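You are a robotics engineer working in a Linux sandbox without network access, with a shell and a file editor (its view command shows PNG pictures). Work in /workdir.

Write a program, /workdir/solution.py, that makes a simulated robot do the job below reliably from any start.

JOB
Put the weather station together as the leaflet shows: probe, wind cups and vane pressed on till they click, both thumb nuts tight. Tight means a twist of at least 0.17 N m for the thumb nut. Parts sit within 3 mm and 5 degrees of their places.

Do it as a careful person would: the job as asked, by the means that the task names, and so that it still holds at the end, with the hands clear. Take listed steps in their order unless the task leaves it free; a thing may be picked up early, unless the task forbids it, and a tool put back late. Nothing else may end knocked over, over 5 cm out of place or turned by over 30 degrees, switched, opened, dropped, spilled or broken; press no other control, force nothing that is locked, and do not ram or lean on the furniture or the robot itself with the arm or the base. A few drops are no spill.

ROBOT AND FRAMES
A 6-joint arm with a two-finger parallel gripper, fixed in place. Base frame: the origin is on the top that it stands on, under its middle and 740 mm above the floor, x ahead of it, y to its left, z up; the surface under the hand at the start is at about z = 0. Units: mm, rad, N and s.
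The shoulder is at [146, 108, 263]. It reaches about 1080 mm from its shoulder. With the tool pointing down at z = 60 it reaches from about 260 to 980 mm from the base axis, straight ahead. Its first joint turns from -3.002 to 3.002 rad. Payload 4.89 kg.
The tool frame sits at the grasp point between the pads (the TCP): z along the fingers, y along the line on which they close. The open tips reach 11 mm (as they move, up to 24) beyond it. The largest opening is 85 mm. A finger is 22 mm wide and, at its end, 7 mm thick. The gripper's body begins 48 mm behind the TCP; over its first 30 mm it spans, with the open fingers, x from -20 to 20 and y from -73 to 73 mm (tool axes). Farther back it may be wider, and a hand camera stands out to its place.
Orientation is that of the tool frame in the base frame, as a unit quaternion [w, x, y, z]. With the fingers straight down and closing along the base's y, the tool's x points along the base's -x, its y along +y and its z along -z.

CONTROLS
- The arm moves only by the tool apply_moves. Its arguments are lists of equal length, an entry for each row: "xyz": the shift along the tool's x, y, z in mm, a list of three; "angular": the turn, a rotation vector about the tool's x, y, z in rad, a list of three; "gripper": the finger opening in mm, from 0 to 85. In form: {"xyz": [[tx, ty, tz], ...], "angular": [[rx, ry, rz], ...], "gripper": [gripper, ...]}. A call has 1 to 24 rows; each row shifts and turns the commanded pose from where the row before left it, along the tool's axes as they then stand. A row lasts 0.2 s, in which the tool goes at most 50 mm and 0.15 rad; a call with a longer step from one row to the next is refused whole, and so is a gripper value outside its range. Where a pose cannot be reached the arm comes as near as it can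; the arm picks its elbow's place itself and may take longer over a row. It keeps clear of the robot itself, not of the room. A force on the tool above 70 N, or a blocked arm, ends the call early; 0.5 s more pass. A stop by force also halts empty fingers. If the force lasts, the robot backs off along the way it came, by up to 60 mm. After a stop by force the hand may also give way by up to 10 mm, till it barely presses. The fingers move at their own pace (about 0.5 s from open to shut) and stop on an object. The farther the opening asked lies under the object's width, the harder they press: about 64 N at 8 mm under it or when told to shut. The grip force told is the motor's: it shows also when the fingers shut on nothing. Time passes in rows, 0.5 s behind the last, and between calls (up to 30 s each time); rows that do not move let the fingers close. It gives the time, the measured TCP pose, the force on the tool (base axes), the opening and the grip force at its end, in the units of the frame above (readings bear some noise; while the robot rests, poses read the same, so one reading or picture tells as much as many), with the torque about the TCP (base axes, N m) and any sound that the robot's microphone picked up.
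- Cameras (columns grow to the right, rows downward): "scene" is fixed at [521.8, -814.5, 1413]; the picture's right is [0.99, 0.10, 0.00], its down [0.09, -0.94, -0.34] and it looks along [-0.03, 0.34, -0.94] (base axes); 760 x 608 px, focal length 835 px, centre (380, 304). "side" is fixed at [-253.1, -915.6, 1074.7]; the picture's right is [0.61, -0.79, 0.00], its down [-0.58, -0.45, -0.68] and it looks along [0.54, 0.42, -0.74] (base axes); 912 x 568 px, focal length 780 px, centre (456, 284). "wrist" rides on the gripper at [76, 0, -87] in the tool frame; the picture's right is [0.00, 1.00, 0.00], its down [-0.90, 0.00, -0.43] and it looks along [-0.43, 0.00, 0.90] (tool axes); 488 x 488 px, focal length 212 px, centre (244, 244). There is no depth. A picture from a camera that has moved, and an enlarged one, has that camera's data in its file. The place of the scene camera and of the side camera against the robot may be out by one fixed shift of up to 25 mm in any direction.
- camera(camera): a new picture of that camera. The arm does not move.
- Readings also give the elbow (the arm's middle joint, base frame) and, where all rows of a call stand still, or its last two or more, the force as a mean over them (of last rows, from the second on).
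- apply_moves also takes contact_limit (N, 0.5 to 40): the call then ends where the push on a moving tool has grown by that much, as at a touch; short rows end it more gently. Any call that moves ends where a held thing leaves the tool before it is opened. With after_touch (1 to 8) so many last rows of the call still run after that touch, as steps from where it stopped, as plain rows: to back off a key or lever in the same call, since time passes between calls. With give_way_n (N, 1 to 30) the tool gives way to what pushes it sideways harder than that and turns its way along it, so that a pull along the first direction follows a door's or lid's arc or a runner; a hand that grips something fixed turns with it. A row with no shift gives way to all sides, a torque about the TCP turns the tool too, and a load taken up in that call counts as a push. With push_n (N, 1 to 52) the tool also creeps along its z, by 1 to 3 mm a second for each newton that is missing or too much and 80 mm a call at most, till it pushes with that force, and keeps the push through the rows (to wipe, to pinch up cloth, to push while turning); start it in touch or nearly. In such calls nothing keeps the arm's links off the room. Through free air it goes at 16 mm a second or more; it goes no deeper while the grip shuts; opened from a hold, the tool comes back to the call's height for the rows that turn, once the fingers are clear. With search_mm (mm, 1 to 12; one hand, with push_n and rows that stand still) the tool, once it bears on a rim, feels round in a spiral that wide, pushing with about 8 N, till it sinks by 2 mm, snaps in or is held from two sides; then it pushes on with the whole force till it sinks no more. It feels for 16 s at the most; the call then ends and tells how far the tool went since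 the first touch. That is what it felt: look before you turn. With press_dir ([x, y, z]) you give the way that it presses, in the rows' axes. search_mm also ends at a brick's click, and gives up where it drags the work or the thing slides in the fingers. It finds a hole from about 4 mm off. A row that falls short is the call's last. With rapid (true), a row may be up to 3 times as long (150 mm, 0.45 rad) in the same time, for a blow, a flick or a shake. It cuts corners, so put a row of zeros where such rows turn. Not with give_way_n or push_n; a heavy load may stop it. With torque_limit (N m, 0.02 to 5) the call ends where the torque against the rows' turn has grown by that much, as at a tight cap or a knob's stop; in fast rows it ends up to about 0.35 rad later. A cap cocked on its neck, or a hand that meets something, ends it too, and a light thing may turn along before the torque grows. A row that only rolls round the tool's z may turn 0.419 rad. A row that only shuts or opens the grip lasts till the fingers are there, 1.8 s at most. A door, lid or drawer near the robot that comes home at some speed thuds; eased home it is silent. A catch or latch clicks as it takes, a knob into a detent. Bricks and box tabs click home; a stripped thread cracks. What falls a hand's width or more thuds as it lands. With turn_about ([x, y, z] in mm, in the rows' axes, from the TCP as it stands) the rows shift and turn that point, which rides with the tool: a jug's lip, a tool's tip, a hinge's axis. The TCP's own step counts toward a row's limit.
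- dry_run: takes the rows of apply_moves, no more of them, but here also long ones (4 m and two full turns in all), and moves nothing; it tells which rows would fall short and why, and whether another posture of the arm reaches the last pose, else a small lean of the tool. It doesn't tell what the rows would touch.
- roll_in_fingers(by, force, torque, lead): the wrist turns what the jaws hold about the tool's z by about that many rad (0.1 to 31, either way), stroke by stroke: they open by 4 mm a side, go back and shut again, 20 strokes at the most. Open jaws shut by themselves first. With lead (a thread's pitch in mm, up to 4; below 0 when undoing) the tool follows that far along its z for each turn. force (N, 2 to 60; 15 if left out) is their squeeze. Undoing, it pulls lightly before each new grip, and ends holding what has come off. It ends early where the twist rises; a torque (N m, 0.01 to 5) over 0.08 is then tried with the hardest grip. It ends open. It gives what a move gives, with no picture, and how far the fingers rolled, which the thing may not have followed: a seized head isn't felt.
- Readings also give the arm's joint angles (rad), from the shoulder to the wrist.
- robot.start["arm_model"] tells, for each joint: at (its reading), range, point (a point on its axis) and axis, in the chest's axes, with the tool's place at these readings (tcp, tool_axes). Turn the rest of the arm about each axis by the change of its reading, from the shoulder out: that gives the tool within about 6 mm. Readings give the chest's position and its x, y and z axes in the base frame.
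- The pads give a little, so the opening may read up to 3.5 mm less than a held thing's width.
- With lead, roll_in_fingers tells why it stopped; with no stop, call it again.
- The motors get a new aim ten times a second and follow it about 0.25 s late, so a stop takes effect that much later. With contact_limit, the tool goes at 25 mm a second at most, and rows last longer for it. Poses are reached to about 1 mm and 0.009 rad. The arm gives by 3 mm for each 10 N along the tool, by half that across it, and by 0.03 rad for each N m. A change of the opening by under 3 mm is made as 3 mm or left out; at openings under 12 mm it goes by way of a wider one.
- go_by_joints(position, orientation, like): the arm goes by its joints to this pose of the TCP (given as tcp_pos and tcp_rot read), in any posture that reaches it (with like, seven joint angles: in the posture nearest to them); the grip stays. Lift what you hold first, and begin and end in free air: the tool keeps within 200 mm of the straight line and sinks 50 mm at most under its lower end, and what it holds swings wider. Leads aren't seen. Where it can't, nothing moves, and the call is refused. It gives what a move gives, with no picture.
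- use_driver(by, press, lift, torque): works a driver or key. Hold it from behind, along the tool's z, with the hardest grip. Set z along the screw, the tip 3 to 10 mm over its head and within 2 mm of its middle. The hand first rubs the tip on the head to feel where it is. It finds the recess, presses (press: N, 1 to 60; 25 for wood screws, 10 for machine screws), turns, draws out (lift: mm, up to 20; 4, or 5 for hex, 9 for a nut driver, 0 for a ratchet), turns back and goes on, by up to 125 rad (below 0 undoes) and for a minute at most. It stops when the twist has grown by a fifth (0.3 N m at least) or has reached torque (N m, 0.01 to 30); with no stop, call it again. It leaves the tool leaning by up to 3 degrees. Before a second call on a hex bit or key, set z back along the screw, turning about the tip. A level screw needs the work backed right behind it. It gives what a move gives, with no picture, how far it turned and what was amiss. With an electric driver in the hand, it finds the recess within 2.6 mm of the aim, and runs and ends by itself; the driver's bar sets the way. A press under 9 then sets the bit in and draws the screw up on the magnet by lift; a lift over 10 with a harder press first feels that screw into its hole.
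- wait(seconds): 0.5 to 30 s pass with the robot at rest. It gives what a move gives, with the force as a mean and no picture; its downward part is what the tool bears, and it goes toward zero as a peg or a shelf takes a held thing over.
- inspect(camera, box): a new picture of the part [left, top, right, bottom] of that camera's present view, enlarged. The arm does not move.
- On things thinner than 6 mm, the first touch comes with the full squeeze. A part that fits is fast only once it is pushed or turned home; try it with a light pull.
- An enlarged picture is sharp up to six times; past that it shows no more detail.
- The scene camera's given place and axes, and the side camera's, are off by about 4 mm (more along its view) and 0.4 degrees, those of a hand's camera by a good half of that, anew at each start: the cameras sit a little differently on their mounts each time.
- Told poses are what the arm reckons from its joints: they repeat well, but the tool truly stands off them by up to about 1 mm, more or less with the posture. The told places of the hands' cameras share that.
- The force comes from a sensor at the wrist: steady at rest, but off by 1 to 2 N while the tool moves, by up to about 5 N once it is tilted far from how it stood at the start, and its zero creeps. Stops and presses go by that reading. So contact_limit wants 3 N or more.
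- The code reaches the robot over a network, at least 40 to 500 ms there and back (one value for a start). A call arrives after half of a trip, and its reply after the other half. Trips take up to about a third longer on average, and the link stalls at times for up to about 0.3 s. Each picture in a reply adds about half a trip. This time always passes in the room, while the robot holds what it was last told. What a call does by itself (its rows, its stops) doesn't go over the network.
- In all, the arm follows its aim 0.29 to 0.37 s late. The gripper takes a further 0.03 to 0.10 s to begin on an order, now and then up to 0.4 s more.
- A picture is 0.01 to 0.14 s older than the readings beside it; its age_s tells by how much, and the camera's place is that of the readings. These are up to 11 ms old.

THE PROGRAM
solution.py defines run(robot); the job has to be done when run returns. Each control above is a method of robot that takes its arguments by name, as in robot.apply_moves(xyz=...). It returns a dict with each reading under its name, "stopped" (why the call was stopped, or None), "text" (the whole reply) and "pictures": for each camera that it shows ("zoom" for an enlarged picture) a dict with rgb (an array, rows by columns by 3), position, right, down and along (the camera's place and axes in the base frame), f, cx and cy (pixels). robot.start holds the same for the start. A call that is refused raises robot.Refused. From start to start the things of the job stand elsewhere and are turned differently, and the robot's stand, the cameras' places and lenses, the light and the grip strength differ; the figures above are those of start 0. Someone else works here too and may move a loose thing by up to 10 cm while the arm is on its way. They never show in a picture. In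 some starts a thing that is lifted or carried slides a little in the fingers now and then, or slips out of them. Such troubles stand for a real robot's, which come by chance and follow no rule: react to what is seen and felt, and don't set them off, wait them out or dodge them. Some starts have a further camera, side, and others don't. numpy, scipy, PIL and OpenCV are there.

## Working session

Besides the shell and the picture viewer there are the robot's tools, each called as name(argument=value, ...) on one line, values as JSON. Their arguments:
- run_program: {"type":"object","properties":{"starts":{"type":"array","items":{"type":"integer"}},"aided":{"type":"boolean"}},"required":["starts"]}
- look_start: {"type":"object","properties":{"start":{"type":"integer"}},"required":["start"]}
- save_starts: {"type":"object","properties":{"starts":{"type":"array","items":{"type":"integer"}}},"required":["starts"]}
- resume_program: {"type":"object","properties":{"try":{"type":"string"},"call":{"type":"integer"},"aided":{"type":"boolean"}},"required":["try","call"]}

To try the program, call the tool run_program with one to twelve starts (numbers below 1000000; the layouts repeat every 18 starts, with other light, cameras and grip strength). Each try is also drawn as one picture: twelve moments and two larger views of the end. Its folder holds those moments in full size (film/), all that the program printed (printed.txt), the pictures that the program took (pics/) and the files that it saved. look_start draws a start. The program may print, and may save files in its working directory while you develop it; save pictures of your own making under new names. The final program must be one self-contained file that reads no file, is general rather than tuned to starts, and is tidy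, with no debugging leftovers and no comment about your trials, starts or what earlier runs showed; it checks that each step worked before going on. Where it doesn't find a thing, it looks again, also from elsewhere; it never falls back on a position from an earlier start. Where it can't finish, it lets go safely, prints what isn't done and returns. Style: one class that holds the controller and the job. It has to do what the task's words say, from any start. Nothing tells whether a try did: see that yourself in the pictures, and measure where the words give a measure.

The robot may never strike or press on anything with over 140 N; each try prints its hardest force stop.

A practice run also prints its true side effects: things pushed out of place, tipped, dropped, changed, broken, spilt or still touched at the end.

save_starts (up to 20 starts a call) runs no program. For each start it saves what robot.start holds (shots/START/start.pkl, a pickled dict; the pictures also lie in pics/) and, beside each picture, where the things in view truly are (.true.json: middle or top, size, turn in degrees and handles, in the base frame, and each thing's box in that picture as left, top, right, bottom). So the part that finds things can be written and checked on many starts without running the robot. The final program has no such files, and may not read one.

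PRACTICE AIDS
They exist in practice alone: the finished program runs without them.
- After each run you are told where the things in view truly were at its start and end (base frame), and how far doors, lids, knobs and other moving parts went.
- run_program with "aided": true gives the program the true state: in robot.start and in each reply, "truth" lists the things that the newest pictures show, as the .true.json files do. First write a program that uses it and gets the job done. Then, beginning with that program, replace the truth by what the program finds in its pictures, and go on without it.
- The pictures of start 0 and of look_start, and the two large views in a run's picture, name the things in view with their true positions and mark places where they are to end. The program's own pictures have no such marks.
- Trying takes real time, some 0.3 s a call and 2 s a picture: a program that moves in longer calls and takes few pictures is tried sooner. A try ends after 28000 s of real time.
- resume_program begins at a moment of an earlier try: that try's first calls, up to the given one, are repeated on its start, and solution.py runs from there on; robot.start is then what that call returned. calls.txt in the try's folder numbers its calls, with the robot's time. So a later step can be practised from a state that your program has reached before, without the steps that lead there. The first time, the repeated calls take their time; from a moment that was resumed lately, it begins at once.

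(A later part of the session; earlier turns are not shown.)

```bash
cd /workdir && ls dev dev/src && wc -l dev/src/* && cat dev/mk.sh && cat dev/e6.py
```

```text
dev:
col.py
col2.py
d1.py
d2.py
d3.py
dims.py
e1.py
e2.py
e3.py
e4.py
e5.py
e6.py
e7.py
e8.py
fix0.pkl
fm.py
hooks.py
lib0.py
load.py
mk.sh
mkscenes.py
mont.py
resume.txt
scenes.pkl
sm.py
src
st.py
sub.py
t_arm.py
t_col.py
t_det.py
t_leaf.py
t_plan.py
tri.py
view

dev/src:
10_geom.py
20_parts.py
25_arm.py
30_vision.py
40_detect.py
50_plan.py
60_ctrl.py
  202 dev/src/10_geom.py
  131 dev/src/20_parts.py
  111 dev/src/25_arm.py
  113 dev/src/30_vision.py
  168 dev/src/40_detect.py
   80 dev/src/50_plan.py
  782 dev/src/60_ctrl.py
 1587 total
#!/bin/sh
cd /workdir; cat dev/src/*.py $* > solution.py; python3 -m py_compile solution.py


# full job with logging; FAST skips the run-down of the nuts
FAST=True
def _wrap(name):
    f=getattr(Assembler,name)
    def g(self,*a,**k):
        t0=time.time()
        if name=='fit': keep(self,f's{self.done}')
        log(f'>{name}',*[getattr(x,'name',getattr(x,'kind',x if isinstance(x,str) else '')) for x in a],f'#{self.robot.n}')
        try: r=f(self,*a,**k)
        except Exception as e:
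            log(f'!{name}',repr(e)[:200],'tcp',self.tool[:3,3].round(),'F',self.force); raise
        if name=='check_part': log('  seen',(inverse(self.station.frame)@r.frame)[:3,3].round(1),np.degrees(yaw_of(self.fitted[-1].frame)).round(1),'fast',self.fitted[-1].fast)
        if name=='find': log('  at',middle_of(r).round(),'r',norm((middle_of(r)-SHOULDER)[:2]).round())
        if name=='pick': log('  width',self.width,'lean',np.degrees(PI-lean_of(self.tool)).round())
        if name=='set_on': log('  height',(inverse(self.station.frame@a[1])@self.held_thing().frame)[:3,3].round(1))
        if name=='feel_top': log('  top',round(r,2))
        if name=='check_leaflet' and self.leaflet: log('  leaflet',self.leaflet.frame[:2,3].round(1),np.degrees(yaw_of(self.leaflet.frame)).round(1))
        if name=='prepare': log('  station',self.station.frame[:3,3].round(1),np.degrees(yaw_of(self.station.frame)).round(2),[(t.kind,middle_of(t)[:2].round().tolist(),round(float(t.score),2)) for t in self.things+[self.leaflet] if t])
        if name in('fit','prepare'): log(f'  real {time.time()-t0:.0f}')
        return r
    setattr(Assembler,name,g)
for _n in 'prepare fit find pick put_down set_on check_station press check_part press_home feel_top tighten recover survey drag uncover calibrate check_leaflet'.split():
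    if hasattr(Assembler,_n): _wrap(_n)
def run(robot):
    A,at=begin(robot)
    if FAST:
        for i,s in enumerate(STEPS):
            if s.kind=='nut': STEPS[i]=altered(s,fastening=None,seat=raised(s.seat,s.rest),rest=0,rise=s.rise-s.rest)
    if at: A.prepare=lambda:None
    try: A.work()
    except Exception:
        import traceback; log(traceback.format_exc()[-900:]); print('CRASH')
```

```bash
cd /workdir && sed -n 1,420p dev/src/60_ctrl.py
```

```text
# ---------------------------------------------------------------- the controller

APPROACH, SAFE_HEIGHT, WIDE_OPEN = 45, 400, 85
NUT_TORQUE, THREAD_PITCH, PRESS_FORCE = .26, 1, 52
FIXED, CONVINCING, STATION_SHIFT = 1e-5, .36, 42


class Assembler:
    """Drives the robot through the job. A step that goes wrong raises RuntimeError and is tried anew."""

    def __init__(self, robot):
        self.robot, self.clicked, self.leaflet_measured, self.done = robot, False, False, 0
        self.note(robot.start)
        self.opening = WIDE_OPEN
        self.lenses = {name: make_view(robot.start["pictures"][name]) for name in ("wrist", "scene")}
        self.mount = inverse(self.tool) @ self.lenses["wrist"].told
        self.fixes = {name: np.eye(4) for name in self.lenses}
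        self.station = self.home = self.leaflet = self.held = self.overview = self.fallen = None
        self.things, self.fitted, self.bearings, self.mishaps = [], [], [], []

    # ------------------------------------------------------------ moving

    def note(self, reply):
        self.tool = pose(reply["tcp_pos"], Rotation.from_quat(np.roll(reply["tcp_rot"], -1)).as_rotvec())
        self.joints = np.delete(reply["joint angles"], 2)
        self.width, self.force = reply["gripper_width"], np.array(reply["ft_force"])
        self.clicked |= any(sound in str(reply.get("heard")) for sound in ("snap", "click"))
        return reply

    def send(self, *poses, **options):
        """Moves the tool along straight lines through these poses; tells whether a touch ended the move."""
        path = [self.tool]
        for goal in poses:
            start = path[-1]
            count = int(max(apart(start, goal) / 45, norm(turn_of(inverse(start) @ goal)) / .14)) + 1
            path += [between(start, goal, (k + 1) / count) for k in range(count)]
        rows = [inverse(a) @ b for a, b in zip(path, path[1:])]
        for first in range(0, len(rows), 24):
            batch = rows[first:first + 24]
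            reply = self.note(self.robot.apply_moves(
                xyz=[row[:3, 3].round(3).tolist() for row in batch],
                angular=[turn_of(row).round(5).tolist() for row in batch],
                gripper=[float(self.opening)] * len(batch), **options))
            if reply["stopped"]:
                if "contact_limit" in options and "as much as was asked" in reply["stopped"]:
                    return True
                raise RuntimeError(reply["stopped"])
        return False

    def settle(self, goal, tolerance=.35):
        """Corrects the tool's pose until it reads as the goal."""
        for _ in range(5):
            miss = self.tool[:3, 3] - goal[:3, 3]
            if norm(miss * (1, 1, .4)) < tolerance and norm(turn_of(inverse(goal) @ self.tool)) < .008:
                return
            self.send(goal, goal)

    def set_fingers(self, opening):
        if opening != self.opening:
            self.opening = opening
            self.send(*[self.tool] * 4)

    def held_thing(self):
        return thing_at(self.held.kind, self.tool @ self.held.frame)

    def table(self):
        """The height of the table top as the arm reckons it."""
        return self.station.frame[2, 3] if self.station else 0

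    def built(self):
        """The station with what is fitted to it."""
        if not self.station:
            return []
        return [self.station] + [thing_at(each.kind, self.station.frame @ each.frame) for each in self.fitted]

    def obstacles(self, without=None):
        solids = STAND + shape_of(*self.built(), *(thing for thing in self.things if thing is not without))
        return solids + (shape_of(self.leaflet) if self.leaflet else [])

    def room(self, path, opening, solids, load=None, margins=None):
        """The narrowest gap that the hand, its load and the arm leave at these joint angles."""
        if any(joints is None for joints in path):
            return -99.
        hand = hand_balls(round(opening))
        if load:
            points = carry(load.frame, PARTS[load.kind].points)
            hand = np.vstack([hand, np.c_[points, np.ones(len(points))]])
        spheres = np.vstack([np.vstack([moved(links(joints)[-1], hand) + (0, 0, 0, margin), arm_balls(joints)])
                             for joints, margin in zip(path, margins or [0] * len(path))])
        heights = spheres[:, 2] - spheres[:, 3] - self.table()
        return min(clearance(spheres, solids), heights[(spheres[:, 3] > 7) | (heights < 0)].min())

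    def route(self, goal):
        """Joint angles along a free way to the goal, as low as may be, or None."""
        end, solids, opening = joints_for(goal), self.obstacles(), self.width
        if self.room([end], opening, solids, self.held) < 1:
            return None
        least = min(1, self.room([self.joints], opening, solids, self.held) - 2)
        for berth, outward, height in product((18, 5), (0, 130, -130), (0, 130, 180, 230, 290, 350, 430)):
            stops = [self.joints, lifted(self.tool, height, outward), lifted(goal, height, outward), end]
            if any(joints is None for joints in stops):
                continue
            path = sweep(stops)
            tools = [links(joints)[-1] for joints in path]
            margins = [berth * min(1, apart(tool, tools[0]) / 90, apart(tool, goal) / 90) for tool in tools]
            if self.room(path, opening, solids, self.held, margins) > least:
                return path
        return None

    def travel(self, goal):
        """Goes to the goal through free air; tells whether there was a way."""
        path = self.route(goal)
        if path is None:
            return False
        model_error = self.tool[:3, 3] - links(self.joints)[-1][:3, 3]
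        tools = [pose(model_error * (1 - k / len(path))) @ links(joints)[-1] for k, joints in enumerate(path)]
        if self.leaflet:
            housing = np.vstack([moved(links(joints)[0], SHOULDER_HOUSING) for joints in path])
            self.leaflet_measured &= clearance(housing, shape_of(self.leaflet)) > -6
        self.send(*tools[1:], goal)
        if apart(self.tool, goal) > 12:
            raise RuntimeError("the arm did not get where it was sent")
        return True

    def wariness(self, tool):
        """A cost for tool poses like those in which something has gone wrong."""
        return sum(2 for bad in self.mishaps if apart(tool, bad) < 70 and norm(turn_of(inverse(bad) @ tool)) < .3)

    def travel_to_any(self, choices, suits=lambda goal: True):
        """Goes to the cheapest of these (pose, cost) choices that suits and can be reached."""
        ranked = [(cost + np.abs(joints - self.joints)[[0, 3, 4, 5]].sum() / 3 + strain(joints) + self.wariness(goal), k, goal)
                  for k, (goal, cost) in enumerate(choices) if (joints := joints_for(goal)) is not None]
        return any(map(self.travel, islice((goal for cost, _, goal in sorted(ranked) if cost < 99 and suits(goal)), 30)))

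    # ------------------------------------------------------------ looking

    def look(self, camera="wrist", points=None):
        """A new picture, enlarged round these points if any are given, with the robot marked in it."""
        if points is None:
            picture = self.robot.camera(camera=camera)["pictures"][camera]
        else:
            lens = self.lenses[camera]
            pixels = project(lens, points, self.tool @ self.mount @ self.fixes[camera])
            limit = np.array(lens.rgb.shape[1::-1])
            size = int(np.clip(np.ptp(pixels, axis=0).max() + 14, limit.max() / 6 + 1, limit.min()))
            corner = np.clip((pixels.min(0) + pixels.max(0) - size) / 2, 0, limit - size).astype(int)
            picture = self.robot.inspect(camera=camera, box=np.r_[corner, corner + size].tolist())["pictures"]["zoom"]
        view = make_view(picture, self.fixes[camera])
        view.hiders = placed(self.tool, hand_shape(self.width))
        if camera == "wrist":
            blank_out(view, np.zeros((0, 4)), view.hiders)
        else:
            body = np.vstack([arm_balls(self.joints), moved(self.tool, hand_balls(WIDE_OPEN))])
            blank_out(view, body + (0, 0, 0, 14 if self.station else 26), STAND)
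        return view

    def look_down_at(self, point, distance, past=()):
        """Takes the hand camera to where it sees a point past the stand, the leaflet and these things, if it can."""
        hiders = STAND + shape_of(*past, *([self.leaflet] if self.leaflet else []))

        def unhidden(tool):
            return clearance(balls(point, carry(tool, CAMERA[:3, 3]), (3, 30), 80), hiders) > 0

        return self.travel_to_any(viewpoints(point, distance), unhidden)

    def look_closely(self, thing):
        return self.look("wrist", carry(thing.frame, PARTS[thing.kind].points))

    def measure(self, thing, views, slack, turning=True):
        """Refines where a thing stands, known to `slack` mm; tells whether the views show it there."""
        others = [each for each in self.built() + self.things if apart(each.frame, thing.frame) > .01]
        others = shape_of(*others, *([self.held_thing()] if self.held else []))
        model, pivot, start = PARTS[thing.kind], pose(middle_of(thing)), thing.frame
        rocking = thing.kind == "vane" and lean_of(start) > 1
        spread = (slack, slack, *((.15, .04, .04) if rocking else [FIXED] * 3), slack / model.radius if turning else FIXED)
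        values, thing.score = fit_edges([altered(view, hiders=view.hiders + others) for view in views], model.shape,
                                        lambda v, seen: (nudged(start, pivot, v), seen.frame), spread, slack)
        if thing.score > CONVINCING:
            thing.frame = nudged(start, pivot, values)
        return thing.score > CONVINCING

    def update_things(self, view, centre, radius):
        """Replaces what is known of the loose things round a point by what this view shows."""
        blank_out(view, np.zeros((0, 4)), shape_of(*self.built()) + (shape_of(self.leaflet)[:1] if self.leaflet else []))
        found = [thing_at(each.kind, raised(each.frame, self.table()), each.score)
                 for each in detect(view, LOOSE, centre, radius, fallen=self.fallen)]
        bare = colour_maps(view)["table"] > 0

        def superseded(old):
            covered = outline(view, old)
            return (covered.any() and bare[covered].mean() > .6) or any(
                (covered & outline(view, new)).sum() > .25 * covered.sum() > 0 for new in found)

        self.things = [old for old in self.things if not superseded(old)] + found
        return found

    def survey(self):
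        """Puts a scene picture together from two with the arm in different places."""
        if self.tool[2, 3] < 150:
            self.travel_to_any((raised(self.tool, height), -height / 100) for height in (100, 200))
        view = self.look("scene")
        if not self.bearings:
            sighted = detect(view, ["station", "plate", "vane", "funnel", "wheel"], SHOULDER * (1, 1, 0), 1050)
            self.bearings = [np.arctan2(*(middle_of(each) - SHOULDER)[1::-1]) for each in sighted if each.score > .55]
            self.bearings = self.bearings or [self.joints[0] + .3]
        asides = []
        for bearing in np.linspace(min(self.bearings), max(self.bearings), 7):
            goal = spin(Z, bearing) @ pose((440, 0, SAFE_HEIGHT)) @ DOWN
            goal[:2, 3] += SHOULDER[:2]
            trial = altered(view, shown=np.ones_like(view.shown))
            blank_out(trial, arm_balls(joints_for(goal)) + (0, 0, 0, 30), [])
            asides.append((goal, 400 * np.mean((trial.shown + view.shown) == 0)))
        self.travel_to_any(asides)
        second = self.look("scene")
        view.rgb = np.where(second.shown[..., None] > 0, second.rgb, view.rgb)
        view.shown, view.hiders = np.maximum(view.shown, second.shown), []
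        view.bare = colour_maps(view)["table"] > 0
        self.overview = view
        return view

    def find_station(self):
        """Finds the station in the scene camera, then measures it with the hand camera."""
        self.station = None
        for _ in range(3):
            view = self.survey()
            for rough in detect(view, ["station"], SHOULDER * (1, 1, 0), 1050)[:2]:
                self.leaflet = self.leaflet or self.find_leaflet(view, rough)
                if self.look_down_at(middle_of(rough), 400):
                    close = self.look()
                    for station in detect(close, ["station"], middle_of(rough), 130)[:1]:
                        if self.measure(station, [close], 5):
                            self.station = station
                            return rough
        raise RuntimeError("the station is not to be seen")

    @staticmethod
    def find_leaflet(view, station):
        view = altered(view, shown=view.shown.copy())
        blank_out(view, np.zeros((0, 4)), shape_of(station))

        def faces_station(frame):
            away = (frame[:3, 3] - middle_of(station))[:2]
            return norm(away) > 140 and unit(away) @ frame[:2, 1] > .7

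        best = None
        for leaflet in detect(view, ["leaflet"], middle_of(station), 540, faces_station):
            start = leaflet.frame
            values, share = fit_edges([view], PARTS["leaflet"].shape, lambda v, seen: (nudged(start, start, v), seen.frame),
                                      (15, 15, 1, 1e-3, 1e-3, .1), 16)
            if not best or leaflet.score + share > best.score:
                best = thing_at("leaflet", nudged(start, start, values) if share > .3 else start, leaflet.score + share)
        return best

    def check_leaflet(self):
        """Measures the leaflet with the hand camera, since the arm passes closely over it and may shift it."""
        known = self.leaflet
        if known and not self.leaflet_measured and self.look_down_at(carry(known.frame, (0, -70, 190)), 400):
            view = self.look()
            found = detect(view, ["leaflet"], middle_of(known), 150, lambda frame: frame[:3, 0] @ known.frame[:3, 0] > .8)
            self.leaflet = next((each for each in found + [known] if self.measure(each, [view], 12)), known)
        self.leaflet_measured = True

    def calibrate(self):
        """Measures the station, and the hand camera's true place on the gripper, in views from all sides."""
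        views, start = [], self.station.frame
        first = yaw_of(self.tool @ DOWN) + self.joints[5]
        for x, turn, lean in ((40, 2.4, 0), (40, 1.6, .6), (SPEED_X + 20, .8, 0), (40, .8, 0), (40, 0, .6),
                              (VANE_X - 20, -.8, 0), (40, -.8, 0), (40, -1.6, .6), (40, -2.4, 0)):
            points = carry(start, list(product((x - 75, x + 75), (-45, 45), (50, ROD_TOP))))
            facing = spin(Z, first + turn) @ spin(Y, -lean) @ DOWN
            if any(self.travel(facing_point(facing, points.mean(0), distance)) for distance in (215, 260)):
                views.append(self.look("wrist", points))
                views[-1].hiders += shape_of(*self.built()[1:])
        if len(views) < 3:
            raise RuntimeError("the hand cannot get round the station")
        values, share = fit_edges(views, PARTS["station"].shape,
                                  lambda v, seen: (nudged(start, start, v), seen.told @ pose(v[6:9], v[9:])),
                                  (4, 4, 2, FIXED, FIXED, .02, 2.5, 2.5, 4, .005, .005, .005), 6)
        if share < CONVINCING:
            raise RuntimeError("the views of the station do not agree")
        self.station.frame, self.fixes["wrist"] = nudged(start, start, values), pose(values[6:9], values[9:])

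    def register_overview(self, rough):
        """Corrects the scene camera's place so that it shows the station where it truly is."""
        view = self.overview
        start = pose((middle_of(self.station) - middle_of(rough)) * (1, 1, 0)) @ view.frame
        values, share = fit_edges([view], PARTS["station"].shape, lambda v, seen: (self.station.frame, pose(v) @ start),
                                  (4, 4, 12), 6)
        view.frame = pose(values) @ start if share > .3 else start
        self.fixes["scene"] = inverse(view.told) @ view.frame

    def prepare(self):
        self.send(raised(self.tool, max(0, SAFE_HEIGHT - self.tool[2, 3])))
        rough = self.find_station()
        self.calibrate()
        self.home = self.station.frame[:3, 3]
        self.register_overview(rough)
        self.leaflet = self.find_leaflet(self.overview, self.station)
        self.update_things(self.overview, middle_of(self.station), 900)

    def sight(self, kind, point):
        """Looks round a point from above; returns the thing of this kind that lies nearest to it, if any."""
        if not self.look_down_at(np.append(point[:2], 8), 270, [self.station]):
            return None
        self.set_fingers(WIDE_OPEN)
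        view = self.look()
        found = [thing for thing in self.update_things(view, point, 190) if thing.kind == kind]
        for thing in sorted(found, key=lambda thing: norm(middle_of(thing) - point)):
            views = [self.look_closely(thing)]
            if kind == self.fallen and abs(thing.frame[2, 2]) > .9 and any(lean_of(fall) > 3 for fall in PARTS[kind].falls):
                self.tell_way_up(thing, views)
            if self.measure(thing, views, 3):
                return thing
        return None

    def tell_way_up(self, thing, views):
        """Decides, with a further view at a slant, which way up a flat thing has landed."""
        if self.travel_to_any(choice for choice in viewpoints(middle_of(thing), 210) if lean_of(choice[0]) < PI - .45):
            views.append(self.look_closely(thing))
        shares = []
        for _ in range(2):
            thing.frame = thing.frame @ overturned(PARTS[thing.kind].top)
            self.measure(thing, views, 3)
            shares.append(thing.score + .05 * thing.frame[2, 2])
        if shares[0] > shares[1]:
            thing.frame = thing.frame @ overturned(PARTS[thing.kind].top)

    def bare_table(self, point, radius):
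        """What share of a ring round a point the scene camera has shown as bare table."""
        pixels = project(self.overview, point + COMPASS * radius).astype(int)
        pixels = pixels[in_picture(self.overview, pixels)]
        return self.overview.bare[pixels[:, 1], pixels[:, 0]].sum() / len(COMPASS)

    def find(self, kind):
        """A loose thing of this kind, measured closely: looked for where it was seen, then everywhere."""
        for again in (False, True):
            if again:
                self.update_things(self.survey(), middle_of(self.station), 900)
            guesses = [thing for thing in self.things if thing.kind == kind]
            for guess in sorted(guesses, key=lambda thing: remoteness(middle_of(thing)) / 10 - thing.score):
                thing = self.sight(kind, middle_of(guess))
                if thing:
                    return thing
        beam_ends = carry(self.station.frame, [X * (SPEED_X - 16), X * (VANE_X + 16)])
        round_about = carry(self.station.frame, list(product((40, -200, 280, -440, 520), (-130, 130), [0])))
        for point in [*beam_ends, *(spot for spot in round_about if self.bare_table(spot, 90) > .3)]:
            thing = self.sight(kind, point)
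            if thing:
                return thing
        raise RuntimeError(f"no loose {kind} is to be seen")

    # ------------------------------------------------------------ taking things

    def plan(self, thing, targets, rise):
        """The best way to take a thing and bring it down, from `rise` above, to one of these (pose, cost) targets."""
        width, solids = PARTS[thing.kind].width, self.obstacles(without=thing)
        beside = solids + shape_of(thing)

        @by_pose
        def unease(tool):
            return strain(joints_for(tool)) + self.wariness(tool)

        @by_pose
        def taking(tool):
            path = [joints_for(backed(tool, distance)) for distance in (0, 15, 30, APPROACH)]
            return min((crowding(self.room(path, width + spare, beside)) + cost + strain(path[-1]), width + spare)
                       for spare, cost in ((18, 0), (10, .3)))

        @by_pose
        def setting(tool):
            path = [joints_for(backed(tool, distance)) for distance in (20, APPROACH)]
            path += [joints_for(raised(tool, height)) for height in np.arange(0, rise + 55, 10)]
            return crowding(min(self.room(path, width + spare, solids) for spare in (0, 10))) + strain(path[-1])

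        options = []
        for tool, pick_cost in grasps(thing, self.table()):
            for target, cost in targets if unease(tool) < 50 else ():
                end = target @ inverse(thing.frame) @ tool
                if lean_of(end) > 1.4:
                    cost += pick_cost + 3 * (PI - lean_of(end)) ** 2 + .5 * (end[2, 0] > .3) + unease(tool) + unease(end)
                    options.append((cost, tool, end, target))
        best, lowest = None, 50
        for cost, tool, end, target in sorted(options, key=lambda option: option[0]):
            if cost > lowest - .1:
                break
            cost += taking(tool)[0]
            if cost < lowest and cost + setting(end) < lowest:
                lowest = cost + setting(end)
                best = SimpleNamespace(grasp=inverse(thing.frame) @ tool, opening=taking(tool)[1], target=target)
        return best

    def pick(self, thing, plan):
        """Takes the thing as planned, lifts it a little and measures how it sits in the fingers."""
        model = PARTS[thing.kind]
        self.set_fingers(plan.opening)
        if not self.travel(backed(thing.frame @ plan.grasp, APPROACH)):
            self.mishaps.append(thing.frame @ plan.grasp)
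            raise RuntimeError(f"there is no free way to the {thing.kind}")
        if not self.measure(thing, [self.look_closely(thing)], 1.5):
            raise RuntimeError(f"the {thing.kind} is no longer where it was")
        goal = thing.frame @ plan.grasp
        self.send(backed(goal, 22))
        self.send(backed(goal, 4), contact_limit=6)
        if apart(self.tool, goal) < 7:
            self.settle(backed(goal, 3), .5)
            self.send(goal, contact_limit=6)
        if apart(self.tool, goal) > 2.5:
            self.send(backed(goal, APPROACH))
            raise RuntimeError(f"the fingers met something on their way to the {thing.kind}")
        self.set_fingers(model.width - 7)
        if not -4 < self.width - model.width < 2:
            self.set_fingers(plan.opening)
            self.send(backed(goal, APPROACH))
            raise RuntimeError(f"the fingers did not close on the {thing.kind}")
        self.things = [other for other in self.things if other is not thing]
        self.held = thing_at(thing.kind, inverse(self.tool) @ thing.frame, 0)
        self.held.frame[1, 3] -= carry(self.held.frame, Z * model.pinch)[1]
        self.send(raised(self.tool, 14 if thing.frame[2, 3] > DECK else 2), contact_limit=10)
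```

```bash
cd /workdir && sed -n 420,790p dev/src/60_ctrl.py
```

```text
        self.send(raised(self.tool, 14 if thing.frame[2, 3] > DECK else 2), contact_limit=10)
        self.send(backed(self.tool, APPROACH))
        self.measure_held()

    def measure_held(self):
        """Measures how the held thing sits in the fingers, searching more widely where it seems to have slid."""
        model, known = PARTS[self.held.kind], self.held.frame
        if self.width < model.width - 4.5:
            raise RuntimeError(f"the {self.held.kind} has slipped out of the fingers")
        view = self.look_closely(self.held_thing())
        view.hiders = view.hiders + shape_of(*self.built())
        pivot = pose(carry(known, Z * model.pinch))

        def refit(start, slack, freedom=1.):
            values, share = fit_edges([view], model.shape, lambda v, seen: (self.tool @ nudged(start, pivot, v), seen.frame),
                                      freedom * np.array([slack, .3, slack / 2, .01, slack / 40, slack / 120]), slack)
            return thing_at(self.held.kind, nudged(start, pivot, values), share)

        best = refit(known, 1.8)
        if self.held.score:
            unmoved = refit(known, 1, FIXED)
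            best = unmoved if unmoved.score > best.score - .12 else best
        if best.score < .55:
            slid = max((refit(nudged(known, pivot, (x, 0, z, 0, tilt, 0)), 4)
                        for x, z, tilt in product((-5, 0, 5), (0, 6), (-.2, 0, .2))), key=lambda found: found.score)
            best = slid if slid.score > best.score + .2 else best
        if best.score < CONVINCING:
            raise RuntimeError(f"the {self.held.kind} does not sit in the fingers as it should")
        self.held = best

    def drag(self, thing):
        """Slides a thing toward open table with the shut finger tips pressed on its top; tells whether there was a way."""
        solids, points = self.obstacles(without=thing), carry(thing.frame, PARTS[thing.kind].points)
        body, middle = np.c_[points, np.zeros(len(points))], np.append(middle_of(thing)[:2], points[:, 2].max())
        beside_bore = thing.frame[:3, 1] * 22 * (thing.kind == "plate")
        shifts = []
        for shift in np.vstack([COMPASS * 70, COMPASS * 130]):
            gaps = [clearance(moved(pose(shift * share), body), solids) for share in np.linspace(0, 1, 7)]
            if min(gaps) > min(3, gaps[0] - 1):
                shifts.append((remoteness(middle + shift) - gaps[-1] / 40, shift))
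        self.set_fingers(0)
        for _, shift in sorted(shifts, key=lambda each: each[0])[:8]:
            def free(goal):
                path = [joints_for(pose(shift * share - Z * 25) @ goal) for share in np.linspace(0, 1, 7)]
                return self.room(path, 0, solids) > 2 and max(map(strain, path)) < 99

            spot = middle + beside_bore * np.sign(beside_bore @ shift)
            if self.travel_to_any(((raised(tool, 25), cost) for tool, cost in fingertip_poses(spot)), free):
                if not (self.measure(thing, [self.look_closely(thing)], 3) and self.send(raised(self.tool, -35), contact_limit=3)):
                    raise RuntimeError(f"the {thing.kind} is no longer where it was")
                self.send(*(pose(shift * k / 12) @ self.tool for k in range(1, 13)),
                          push_n=5, press_dir=(-self.tool[2, :3]).tolist())
                thing.frame = pose(shift) @ thing.frame
                self.send(raised(self.tool, 40))
                return True
        return False

    def uncover(self, thing):
        """Takes the station by its beam and slides it a little off a thing that lies under one of the beam's ends."""
        frame, (x, y, _) = self.station.frame, carry(inverse(self.station.frame), middle_of(thing))
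        shift = frame[:3, 0] * STATION_SHIFT * np.sign(RAIN_X - x)
        outline_then = moved(pose(shift) @ frame, np.c_[PARTS["station"].points, np.zeros(len(PARTS["station"].points))])
        if (abs(y) > 50 or not SPEED_X - 60 < x < VANE_X + 60 or norm(frame[:3, 3] + shift - self.home) > STATION_SHIFT + 4
                or clearance(outline_then, shape_of(*self.things)) < 2):
            raise RuntimeError(f"the fingers cannot get at the {thing.kind}")
        opening, solids = BEAM_WIDTH + 16, self.obstacles()
        self.set_fingers(opening)
        grips = [frame @ pose((along, 0, 34 + tip_reach(opening)), Z * turn) @ spin(Y, lean) @ DOWN
                 for along, turn, lean in product((-60, 42.5, 145), (0, PI), (0, .25, -.25))]
        if not self.travel_to_any(((backed(grip, 90), 0) for grip in grips), lambda goal: self.room(
                [joints_for(backed(goal, -depth)) for depth in range(0, 91, 15)], opening, solids) > 3):
            raise RuntimeError("the fingers cannot get at the station's beam")
        if self.send(backed(self.tool, -90), contact_limit=6):
            raise RuntimeError("the fingers met something on their way to the beam")
        self.set_fingers(0)
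        self.send(*(pose(shift * k / 10) @ self.tool for k in range(1, 11)))
        self.station.frame = pose(shift) @ frame
        self.set_fingers(opening)
        self.send(backed(self.tool, 90))
        self.calibrate()

    def holding_at(self, frame):
        """The tool pose that puts the held thing in this pose."""
        return frame @ inverse(self.held.frame)

    def let_go(self):
        """Opens the fingers and draws them back; returns the thing where it was left."""
        thing, self.held = self.held_thing(), None
        self.set_fingers(PARTS[thing.kind].width + 10)
        self.send(backed(self.tool, APPROACH))
        return thing

    def parking(self, kind):
        """The poses in which a thing can be left on bare table in easy reach, with a cost for each.

        One that has landed upside down may be left leaning, so that it tips over the right way.
        """
        model, solids, spots = PARTS[kind], self.obstacles(), []
        leaning = raised(spin(X, 1.2), -carry(spin(X, 1.2), model.hulls)[..., 2].min())
        rests = model.rests + [fall if lean_of(fall) < 2 else leaning for fall in model.falls if kind == self.fallen]
        for x, y in product(range(-360, 450, 40), range(-200, 250, 40)):
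            spot = carry(self.station.frame, (x, y, 0))
            if self.bare_table(spot, model.radius + 25) > .9:
                gap = clearance(balls(spot, spot + Z * 60, model.radius + 30, 3), solids)
                spots.append((remoteness(spot) + norm(spot - self.tool[:3, 3]) / 400 - gap / 15 + 3, x, y, gap))
        spots = [(cost, self.station.frame @ pose((x, y, 0))) for cost, x, y, gap in sorted(spots) if gap > -10][:15:3]
        return [(spot @ spin(Z, turn) @ pose(-carry(rest, model.middle) * (1, 1, 0)) @ rest, cost)
                for (cost, spot), rest, turn in product(spots, rests, np.arange(12) * PI / 6)]

    def put_down(self, step):
        """Lays the held thing on the table, if possible so that it can be fitted from there."""
        solids = self.obstacles()
        goals = [(raised(tool, 25), cost + 3 * (PI - lean_of(tool)) ** 2) for frame, cost in self.parking(step.kind)
                 for tool in [self.holding_at(frame)]]

        def roomy(goal):
            return self.room([joints_for(raised(goal, -25)), joints_for(backed(goal, 25))], self.width + 10, solids) > -.5

        def handy(goal):
            thing = thing_at(step.kind, raised(goal, -25) @ self.held.frame)
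            return roomy(goal) and self.plan(thing, self.seats(step), step.rise)

        if not (self.travel_to_any(sorted(goals, key=lambda goal: goal[1])[:40], handy) or self.travel_to_any(goals, roomy)):
            raise RuntimeError(f"there is nowhere to put the {step.kind} down")
        self.send(raised(self.tool, -33), contact_limit=4)
        self.things.append(self.let_go())

    # ------------------------------------------------------------ fitting things

    def seats(self, step):
        """The poses in which a part may be set on its place, with a cost for each; the vane may be turned later."""
        period = PARTS[step.kind].period
        turns = np.arange(0, 2 * PI - .01, period if 0 < period < 2 * PI else PI / 6)
        return [(self.station.frame @ step.seat @ spin(Z, turn), 2 * (period == 2 * PI and turn > 0)) for turn in turns]

    def check_station(self, step, seat):
        """Measures the station afresh round a place, with the held thing carried above or beside it."""
        hover = self.holding_at(raised(self.station.frame @ seat, step.rise + 25))
        mark = step.seat[:3, 3] + Z * step.rise

        def merit(tool):
            hiders = placed(tool, hand_shape(self.width) + shape_of(self.held)) + shape_of(*self.built()[1:])
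            seen = visible_edges(altered(self.lenses["wrist"], frame=tool @ self.mount, hiders=hiders),
                                 PARTS["station"].shape, self.station.frame)
            return (seen.scale * np.exp(-norm(seen.points - mark) / 40)).sum() * unit(seen.eye - mark)[2] ** 4

        vantages = [pose(shift) @ hover for shift in (0 * X, *COMPASS[::2] * 40, *COMPASS[1::2] * 80 + Z * 20)]
        points = mark + np.array(list(product((-50, 50), (-45, 45), (-30, 0))))
        for vantage in islice(filter(self.travel, sorted(vantages, key=merit, reverse=True)), 2):
            if self.measure(self.station, [self.look("wrist", carry(self.station.frame, points))], 2.5, turning=False):
                return
        raise RuntimeError("the station is not to be seen where it was")

    def set_on(self, step, seat):
        """Lowers the held thing onto its place by touch; where it catches at the entry, tries round about."""
        for attempt, offset in enumerate(((0, 0), (0, 0), (1, 0), (-1, 0), (0, 1), (0, -1), (2, 0), (-2, 0))):
            if attempt < 2:
                self.check_station(step, seat)
            sideways = unit(self.holding_at(self.station.frame @ seat)[:3, 1] * (1, 1, 0))
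            frame = pose(.9 * (offset[0] * np.cross(sideways, Z) + offset[1] * sideways)) @ self.station.frame @ seat
            if not self.travel(self.holding_at(raised(frame, step.rise + 15))):
                self.mishaps.append(self.holding_at(frame))
                raise RuntimeError(f"there is no free way to the place of the {step.name}")
            self.measure_held()
            above = self.holding_at(raised(frame, step.rise + 3))
            if not self.send(above, contact_limit=5):
                self.settle(above)
                self.send(raised(self.tool, -step.rise - 7), contact_limit=7)
            if (inverse(frame) @ self.held_thing().frame)[2, 3] < step.rest + 2:
                return
            self.send(raised(above, 12), contact_limit=15)
        raise RuntimeError(f"the {step.name} would not go on")

    def press(self, limit):
        """Pushes straight down in small steps until it clicks or the force reaches the limit, then eases off."""
        start, unloaded, depth = self.tool, self.force, 0
        while not self.clicked and depth < 36 and norm(self.force - unloaded) < limit:
            depth += 2
            self.send(*[raised(self.tool, -2)] * 2)
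        self.send(raised(self.tool, depth - (start - self.tool)[2, 3]))

    @staticmethod
    def turned_off(step, frame):
        """Whether a part that is to be pressed home points the wrong way in this pose on the station."""
        period = PARTS[step.kind].period
        return step.fastening == "click" and period > 0 and abs(wrap(yaw_of(frame), period)) > .045

    def leave_on(self, step, seat):
        """Records that a part now rests on the station, and whether it is fast."""
        fast = self.clicked if step.fastening == "click" else not step.fastening
        self.fitted.append(altered(thing_at(step.kind, raised(seat, 0 if fast else step.rest)), fast=fast))

    def bring(self, step, thing):
        """Takes a part to its place and leaves it there; where it lies awkwardly, only moves it somewhere better."""
        self.clicked = False
        plan = self.plan(thing, self.seats(step), step.rise)
        if plan:
            seat = inverse(self.station.frame) @ plan.target
            self.pick(thing, plan)
            self.set_on(step, seat)
            self.clicked = False
            if step.fastening == "click" and not self.turned_off(step, seat):
                self.press(26)
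            self.leave_on(step, seat)
            self.let_go()
        elif plan := self.plan(thing, self.parking(thing.kind), 0):
            self.pick(thing, plan)
            self.put_down(step)
        elif not self.drag(thing):
            self.uncover(thing)

    def check_part(self):
        """Looks at the part last set on the station and notes how it is turned; forgets it if it is not there."""
        thing = self.built()[-1]
        for distance in (190, 230, 170):
            if self.look_down_at(middle_of(thing), distance) and self.measure(thing, [self.look_closely(thing)], 2):
                record = self.fitted[-1]
                record.frame = record.frame @ spin(Z, yaw_of(inverse(self.station.frame @ record.frame) @ thing.frame))
                return thing
            self.mishaps.append(self.tool)
        self.fitted.pop()
        raise RuntimeError(f"the {thing.kind} is not on the station")

    def hover_over(self, step, height, opening):
        """Takes the upright hand to a part's place, with the tips of these fingers `height` above its seat."""
        goal = self.station.frame @ step.seat @ pose(Z * (height + tip_reach(opening)))
        self.set_fingers(opening)
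        if not self.travel_to_any((goal @ spin(Z, turn) @ pose(Z * 25) @ DOWN, 0) for turn in np.arange(12) * PI / 6):
            raise RuntimeError(f"there is no free way to the {step.name}")
        goal = goal @ spin(Z, yaw_of(inverse(goal) @ self.tool @ DOWN)) @ DOWN
        if self.send(goal, contact_limit=6):
            raise RuntimeError(f"the fingers met something above the {step.name}")
        self.settle(goal)
        return goal

    def feel_top(self, step, force=0):
        """Touches a part's top with the shut fingers, presses on it if asked, and tells how far it stands off its seat."""
        margin = step.rest + 6
        above = self.hover_over(step, PARTS[step.kind].top + margin, 0)
        self.send(backed(above, -margin - 4), contact_limit=3)
        self.press(force)
        height = margin - apart(self.tool, above)
        self.send(backed(above, 25))
        return height

    def press_home(self, step):
        self.clicked = False
        self.feel_top(step, PRESS_FORCE)
        if not self.clicked and self.feel_top(step) > .8:
            raise RuntimeError(f"the {step.name} did not click")

    def tighten(self, step):
        """Runs the nut down its rod until the twist reaches the torque, and feels that it is seated."""
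        opening, height = PARTS["nut"].width + 10, self.fitted[-1].frame[2, 3] - step.seat[2, 3]
        above = self.hover_over(step, 24, opening)
        for _ in range(4):
            goal = backed(above, max(height + 3.5, 5) - 24)
            if self.send(pose(goal[:3, 3] - self.tool[:3, 3]) @ self.tool, contact_limit=6):
                raise RuntimeError(f"the fingers met something at the {step.name}")
            self.settle(pose(goal[:3, 3] - self.tool[:3, 3]) @ self.tool)
            reply = self.note(self.robot.roll_in_fingers(by=31 if height > 3 else 16, force=15, torque=NUT_TORQUE,
                                                         lead=THREAD_PITCH))
            height -= reply["fingers rolled"] / (2 * PI) * THREAD_PITCH
            if reply["stopped"]:
                break
        self.send(backed(self.tool, APPROACH))
        height = self.feel_top(step)
        self.fitted[-1].frame = raised(step.seat, max(height, 0))
        if "torque" not in str(reply["stopped"]) or height > 1.5:
            raise RuntimeError(f"the {step.name} did not come tight")

    # ------------------------------------------------------------ the job

    def relocate_station(self):
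        """Makes sure that the station stands where it stood, and else measures it anew."""
        if not self.look_down_at(middle_of(self.station), 400):
            raise RuntimeError("there is no free way to the station")
        seen, known = altered(self.station), self.station.frame
        if self.measure(seen, [self.look()], 4) and norm(carry(seen.frame - known, [X * SPEED_X, X * VANE_X])).max() < 4:
            return
        for found in detect(self.look(), ["station"], middle_of(seen), 200, lambda frame: frame[:3, 0] @ known[:3, 0] > .5)[:1]:
            self.station.frame = raised(found.frame, known[2, 3])
            if not self.measure(self.station, [self.look()], 6):
                self.station.frame = known
        self.calibrate()

    def recover(self, step):
        """Gets the hand clear and empty, and makes sure of where the station is."""
        self.send(*[self.tool] * 3)
        if self.held and self.width < PARTS[self.held.kind].width - 4.5:
            lost, self.held, self.fallen = self.held_thing(), None, self.held.kind
            place = inverse(self.station.frame @ step.seat) @ lost.frame
            if norm(place[:2, 3]) < 4 and len(self.fitted) == self.done:
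                self.leave_on(step, step.seat @ spin(Z, yaw_of(place)))
            else:
                self.things.append(thing_at(lost.kind, pose(middle_of(lost) * (1, 1, 0)) @ PARTS[lost.kind].rests[0], 2))
        if not self.held:
            self.set_fingers(min(WIDE_OPEN, self.width + 6))
            self.send(backed(self.tool, 25), contact_limit=20)
        self.send(raised(self.tool, np.clip(190 - self.tool[2, 3], 0, 110)), contact_limit=20)
        self.relocate_station()
        if self.held:
            self.put_down(step)

    def advance(self, step):
        """Does what is next for a step of the leaflet; tells whether the step is now seen to be done."""
        if len(self.fitted) == self.done:
            self.check_leaflet()
            self.bring(step, self.find(step.kind))
            return False
        thing, record = self.check_part(), self.fitted[-1]
        if record.fast:
            return True
        if self.turned_off(step, record.frame):
            self.fitted.pop()
            self.things.append(thing)
            self.bring(step, thing)
        else:
            (self.press_home if step.fastening == "click" else self.tighten)(step)
            record.frame, record.fast = raised(record.frame, (step.seat - record.frame)[2, 3]), True
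        return False

    def fit(self, step):
        """Carries out one step of the leaflet, in as many rounds as it takes."""
        self.mishaps, troubles, troubled = [], [], False
        for _ in range(20):
            try:
                if troubled:
                    self.recover(step)
                troubled = False
                if self.advance(step):
                    return
            except (RuntimeError, self.robot.Refused) as error:
                print(f"{step.name}: {error}")
                self.mishaps.append(self.tool)
                troubles.append(str(error))
                troubled = True
                if troubles.count(str(error)) > 3:
                    break
        raise RuntimeError(f"the {step.name} could not be fitted")

    def stand_down(self):
        """Sets down what the fingers hold on whatever is below it, and lifts the hand clear."""
        if self.held:
            self.send(raised(self.tool, -self.tool[2, 3]), contact_limit=4)
            self.let_go()
        self.send(raised(self.tool, max(0, 250 - self.tool[2, 3])), contact_limit=15)

    def work(self):
        try:
            self.prepare()
            for step in STEPS[self.done:]:
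                self.fit(step)
                self.done += 1
            print("The weather station is assembled.")
        except (RuntimeError, self.robot.Refused) as error:
            print(f"Stopped: {error}. Not done: {', '.join(step.name for step in STEPS[self.done:])}.")
        with suppress(RuntimeError, self.robot.Refused):
            self.stand_down()


def run(robot):
    Assembler(robot).work()
```

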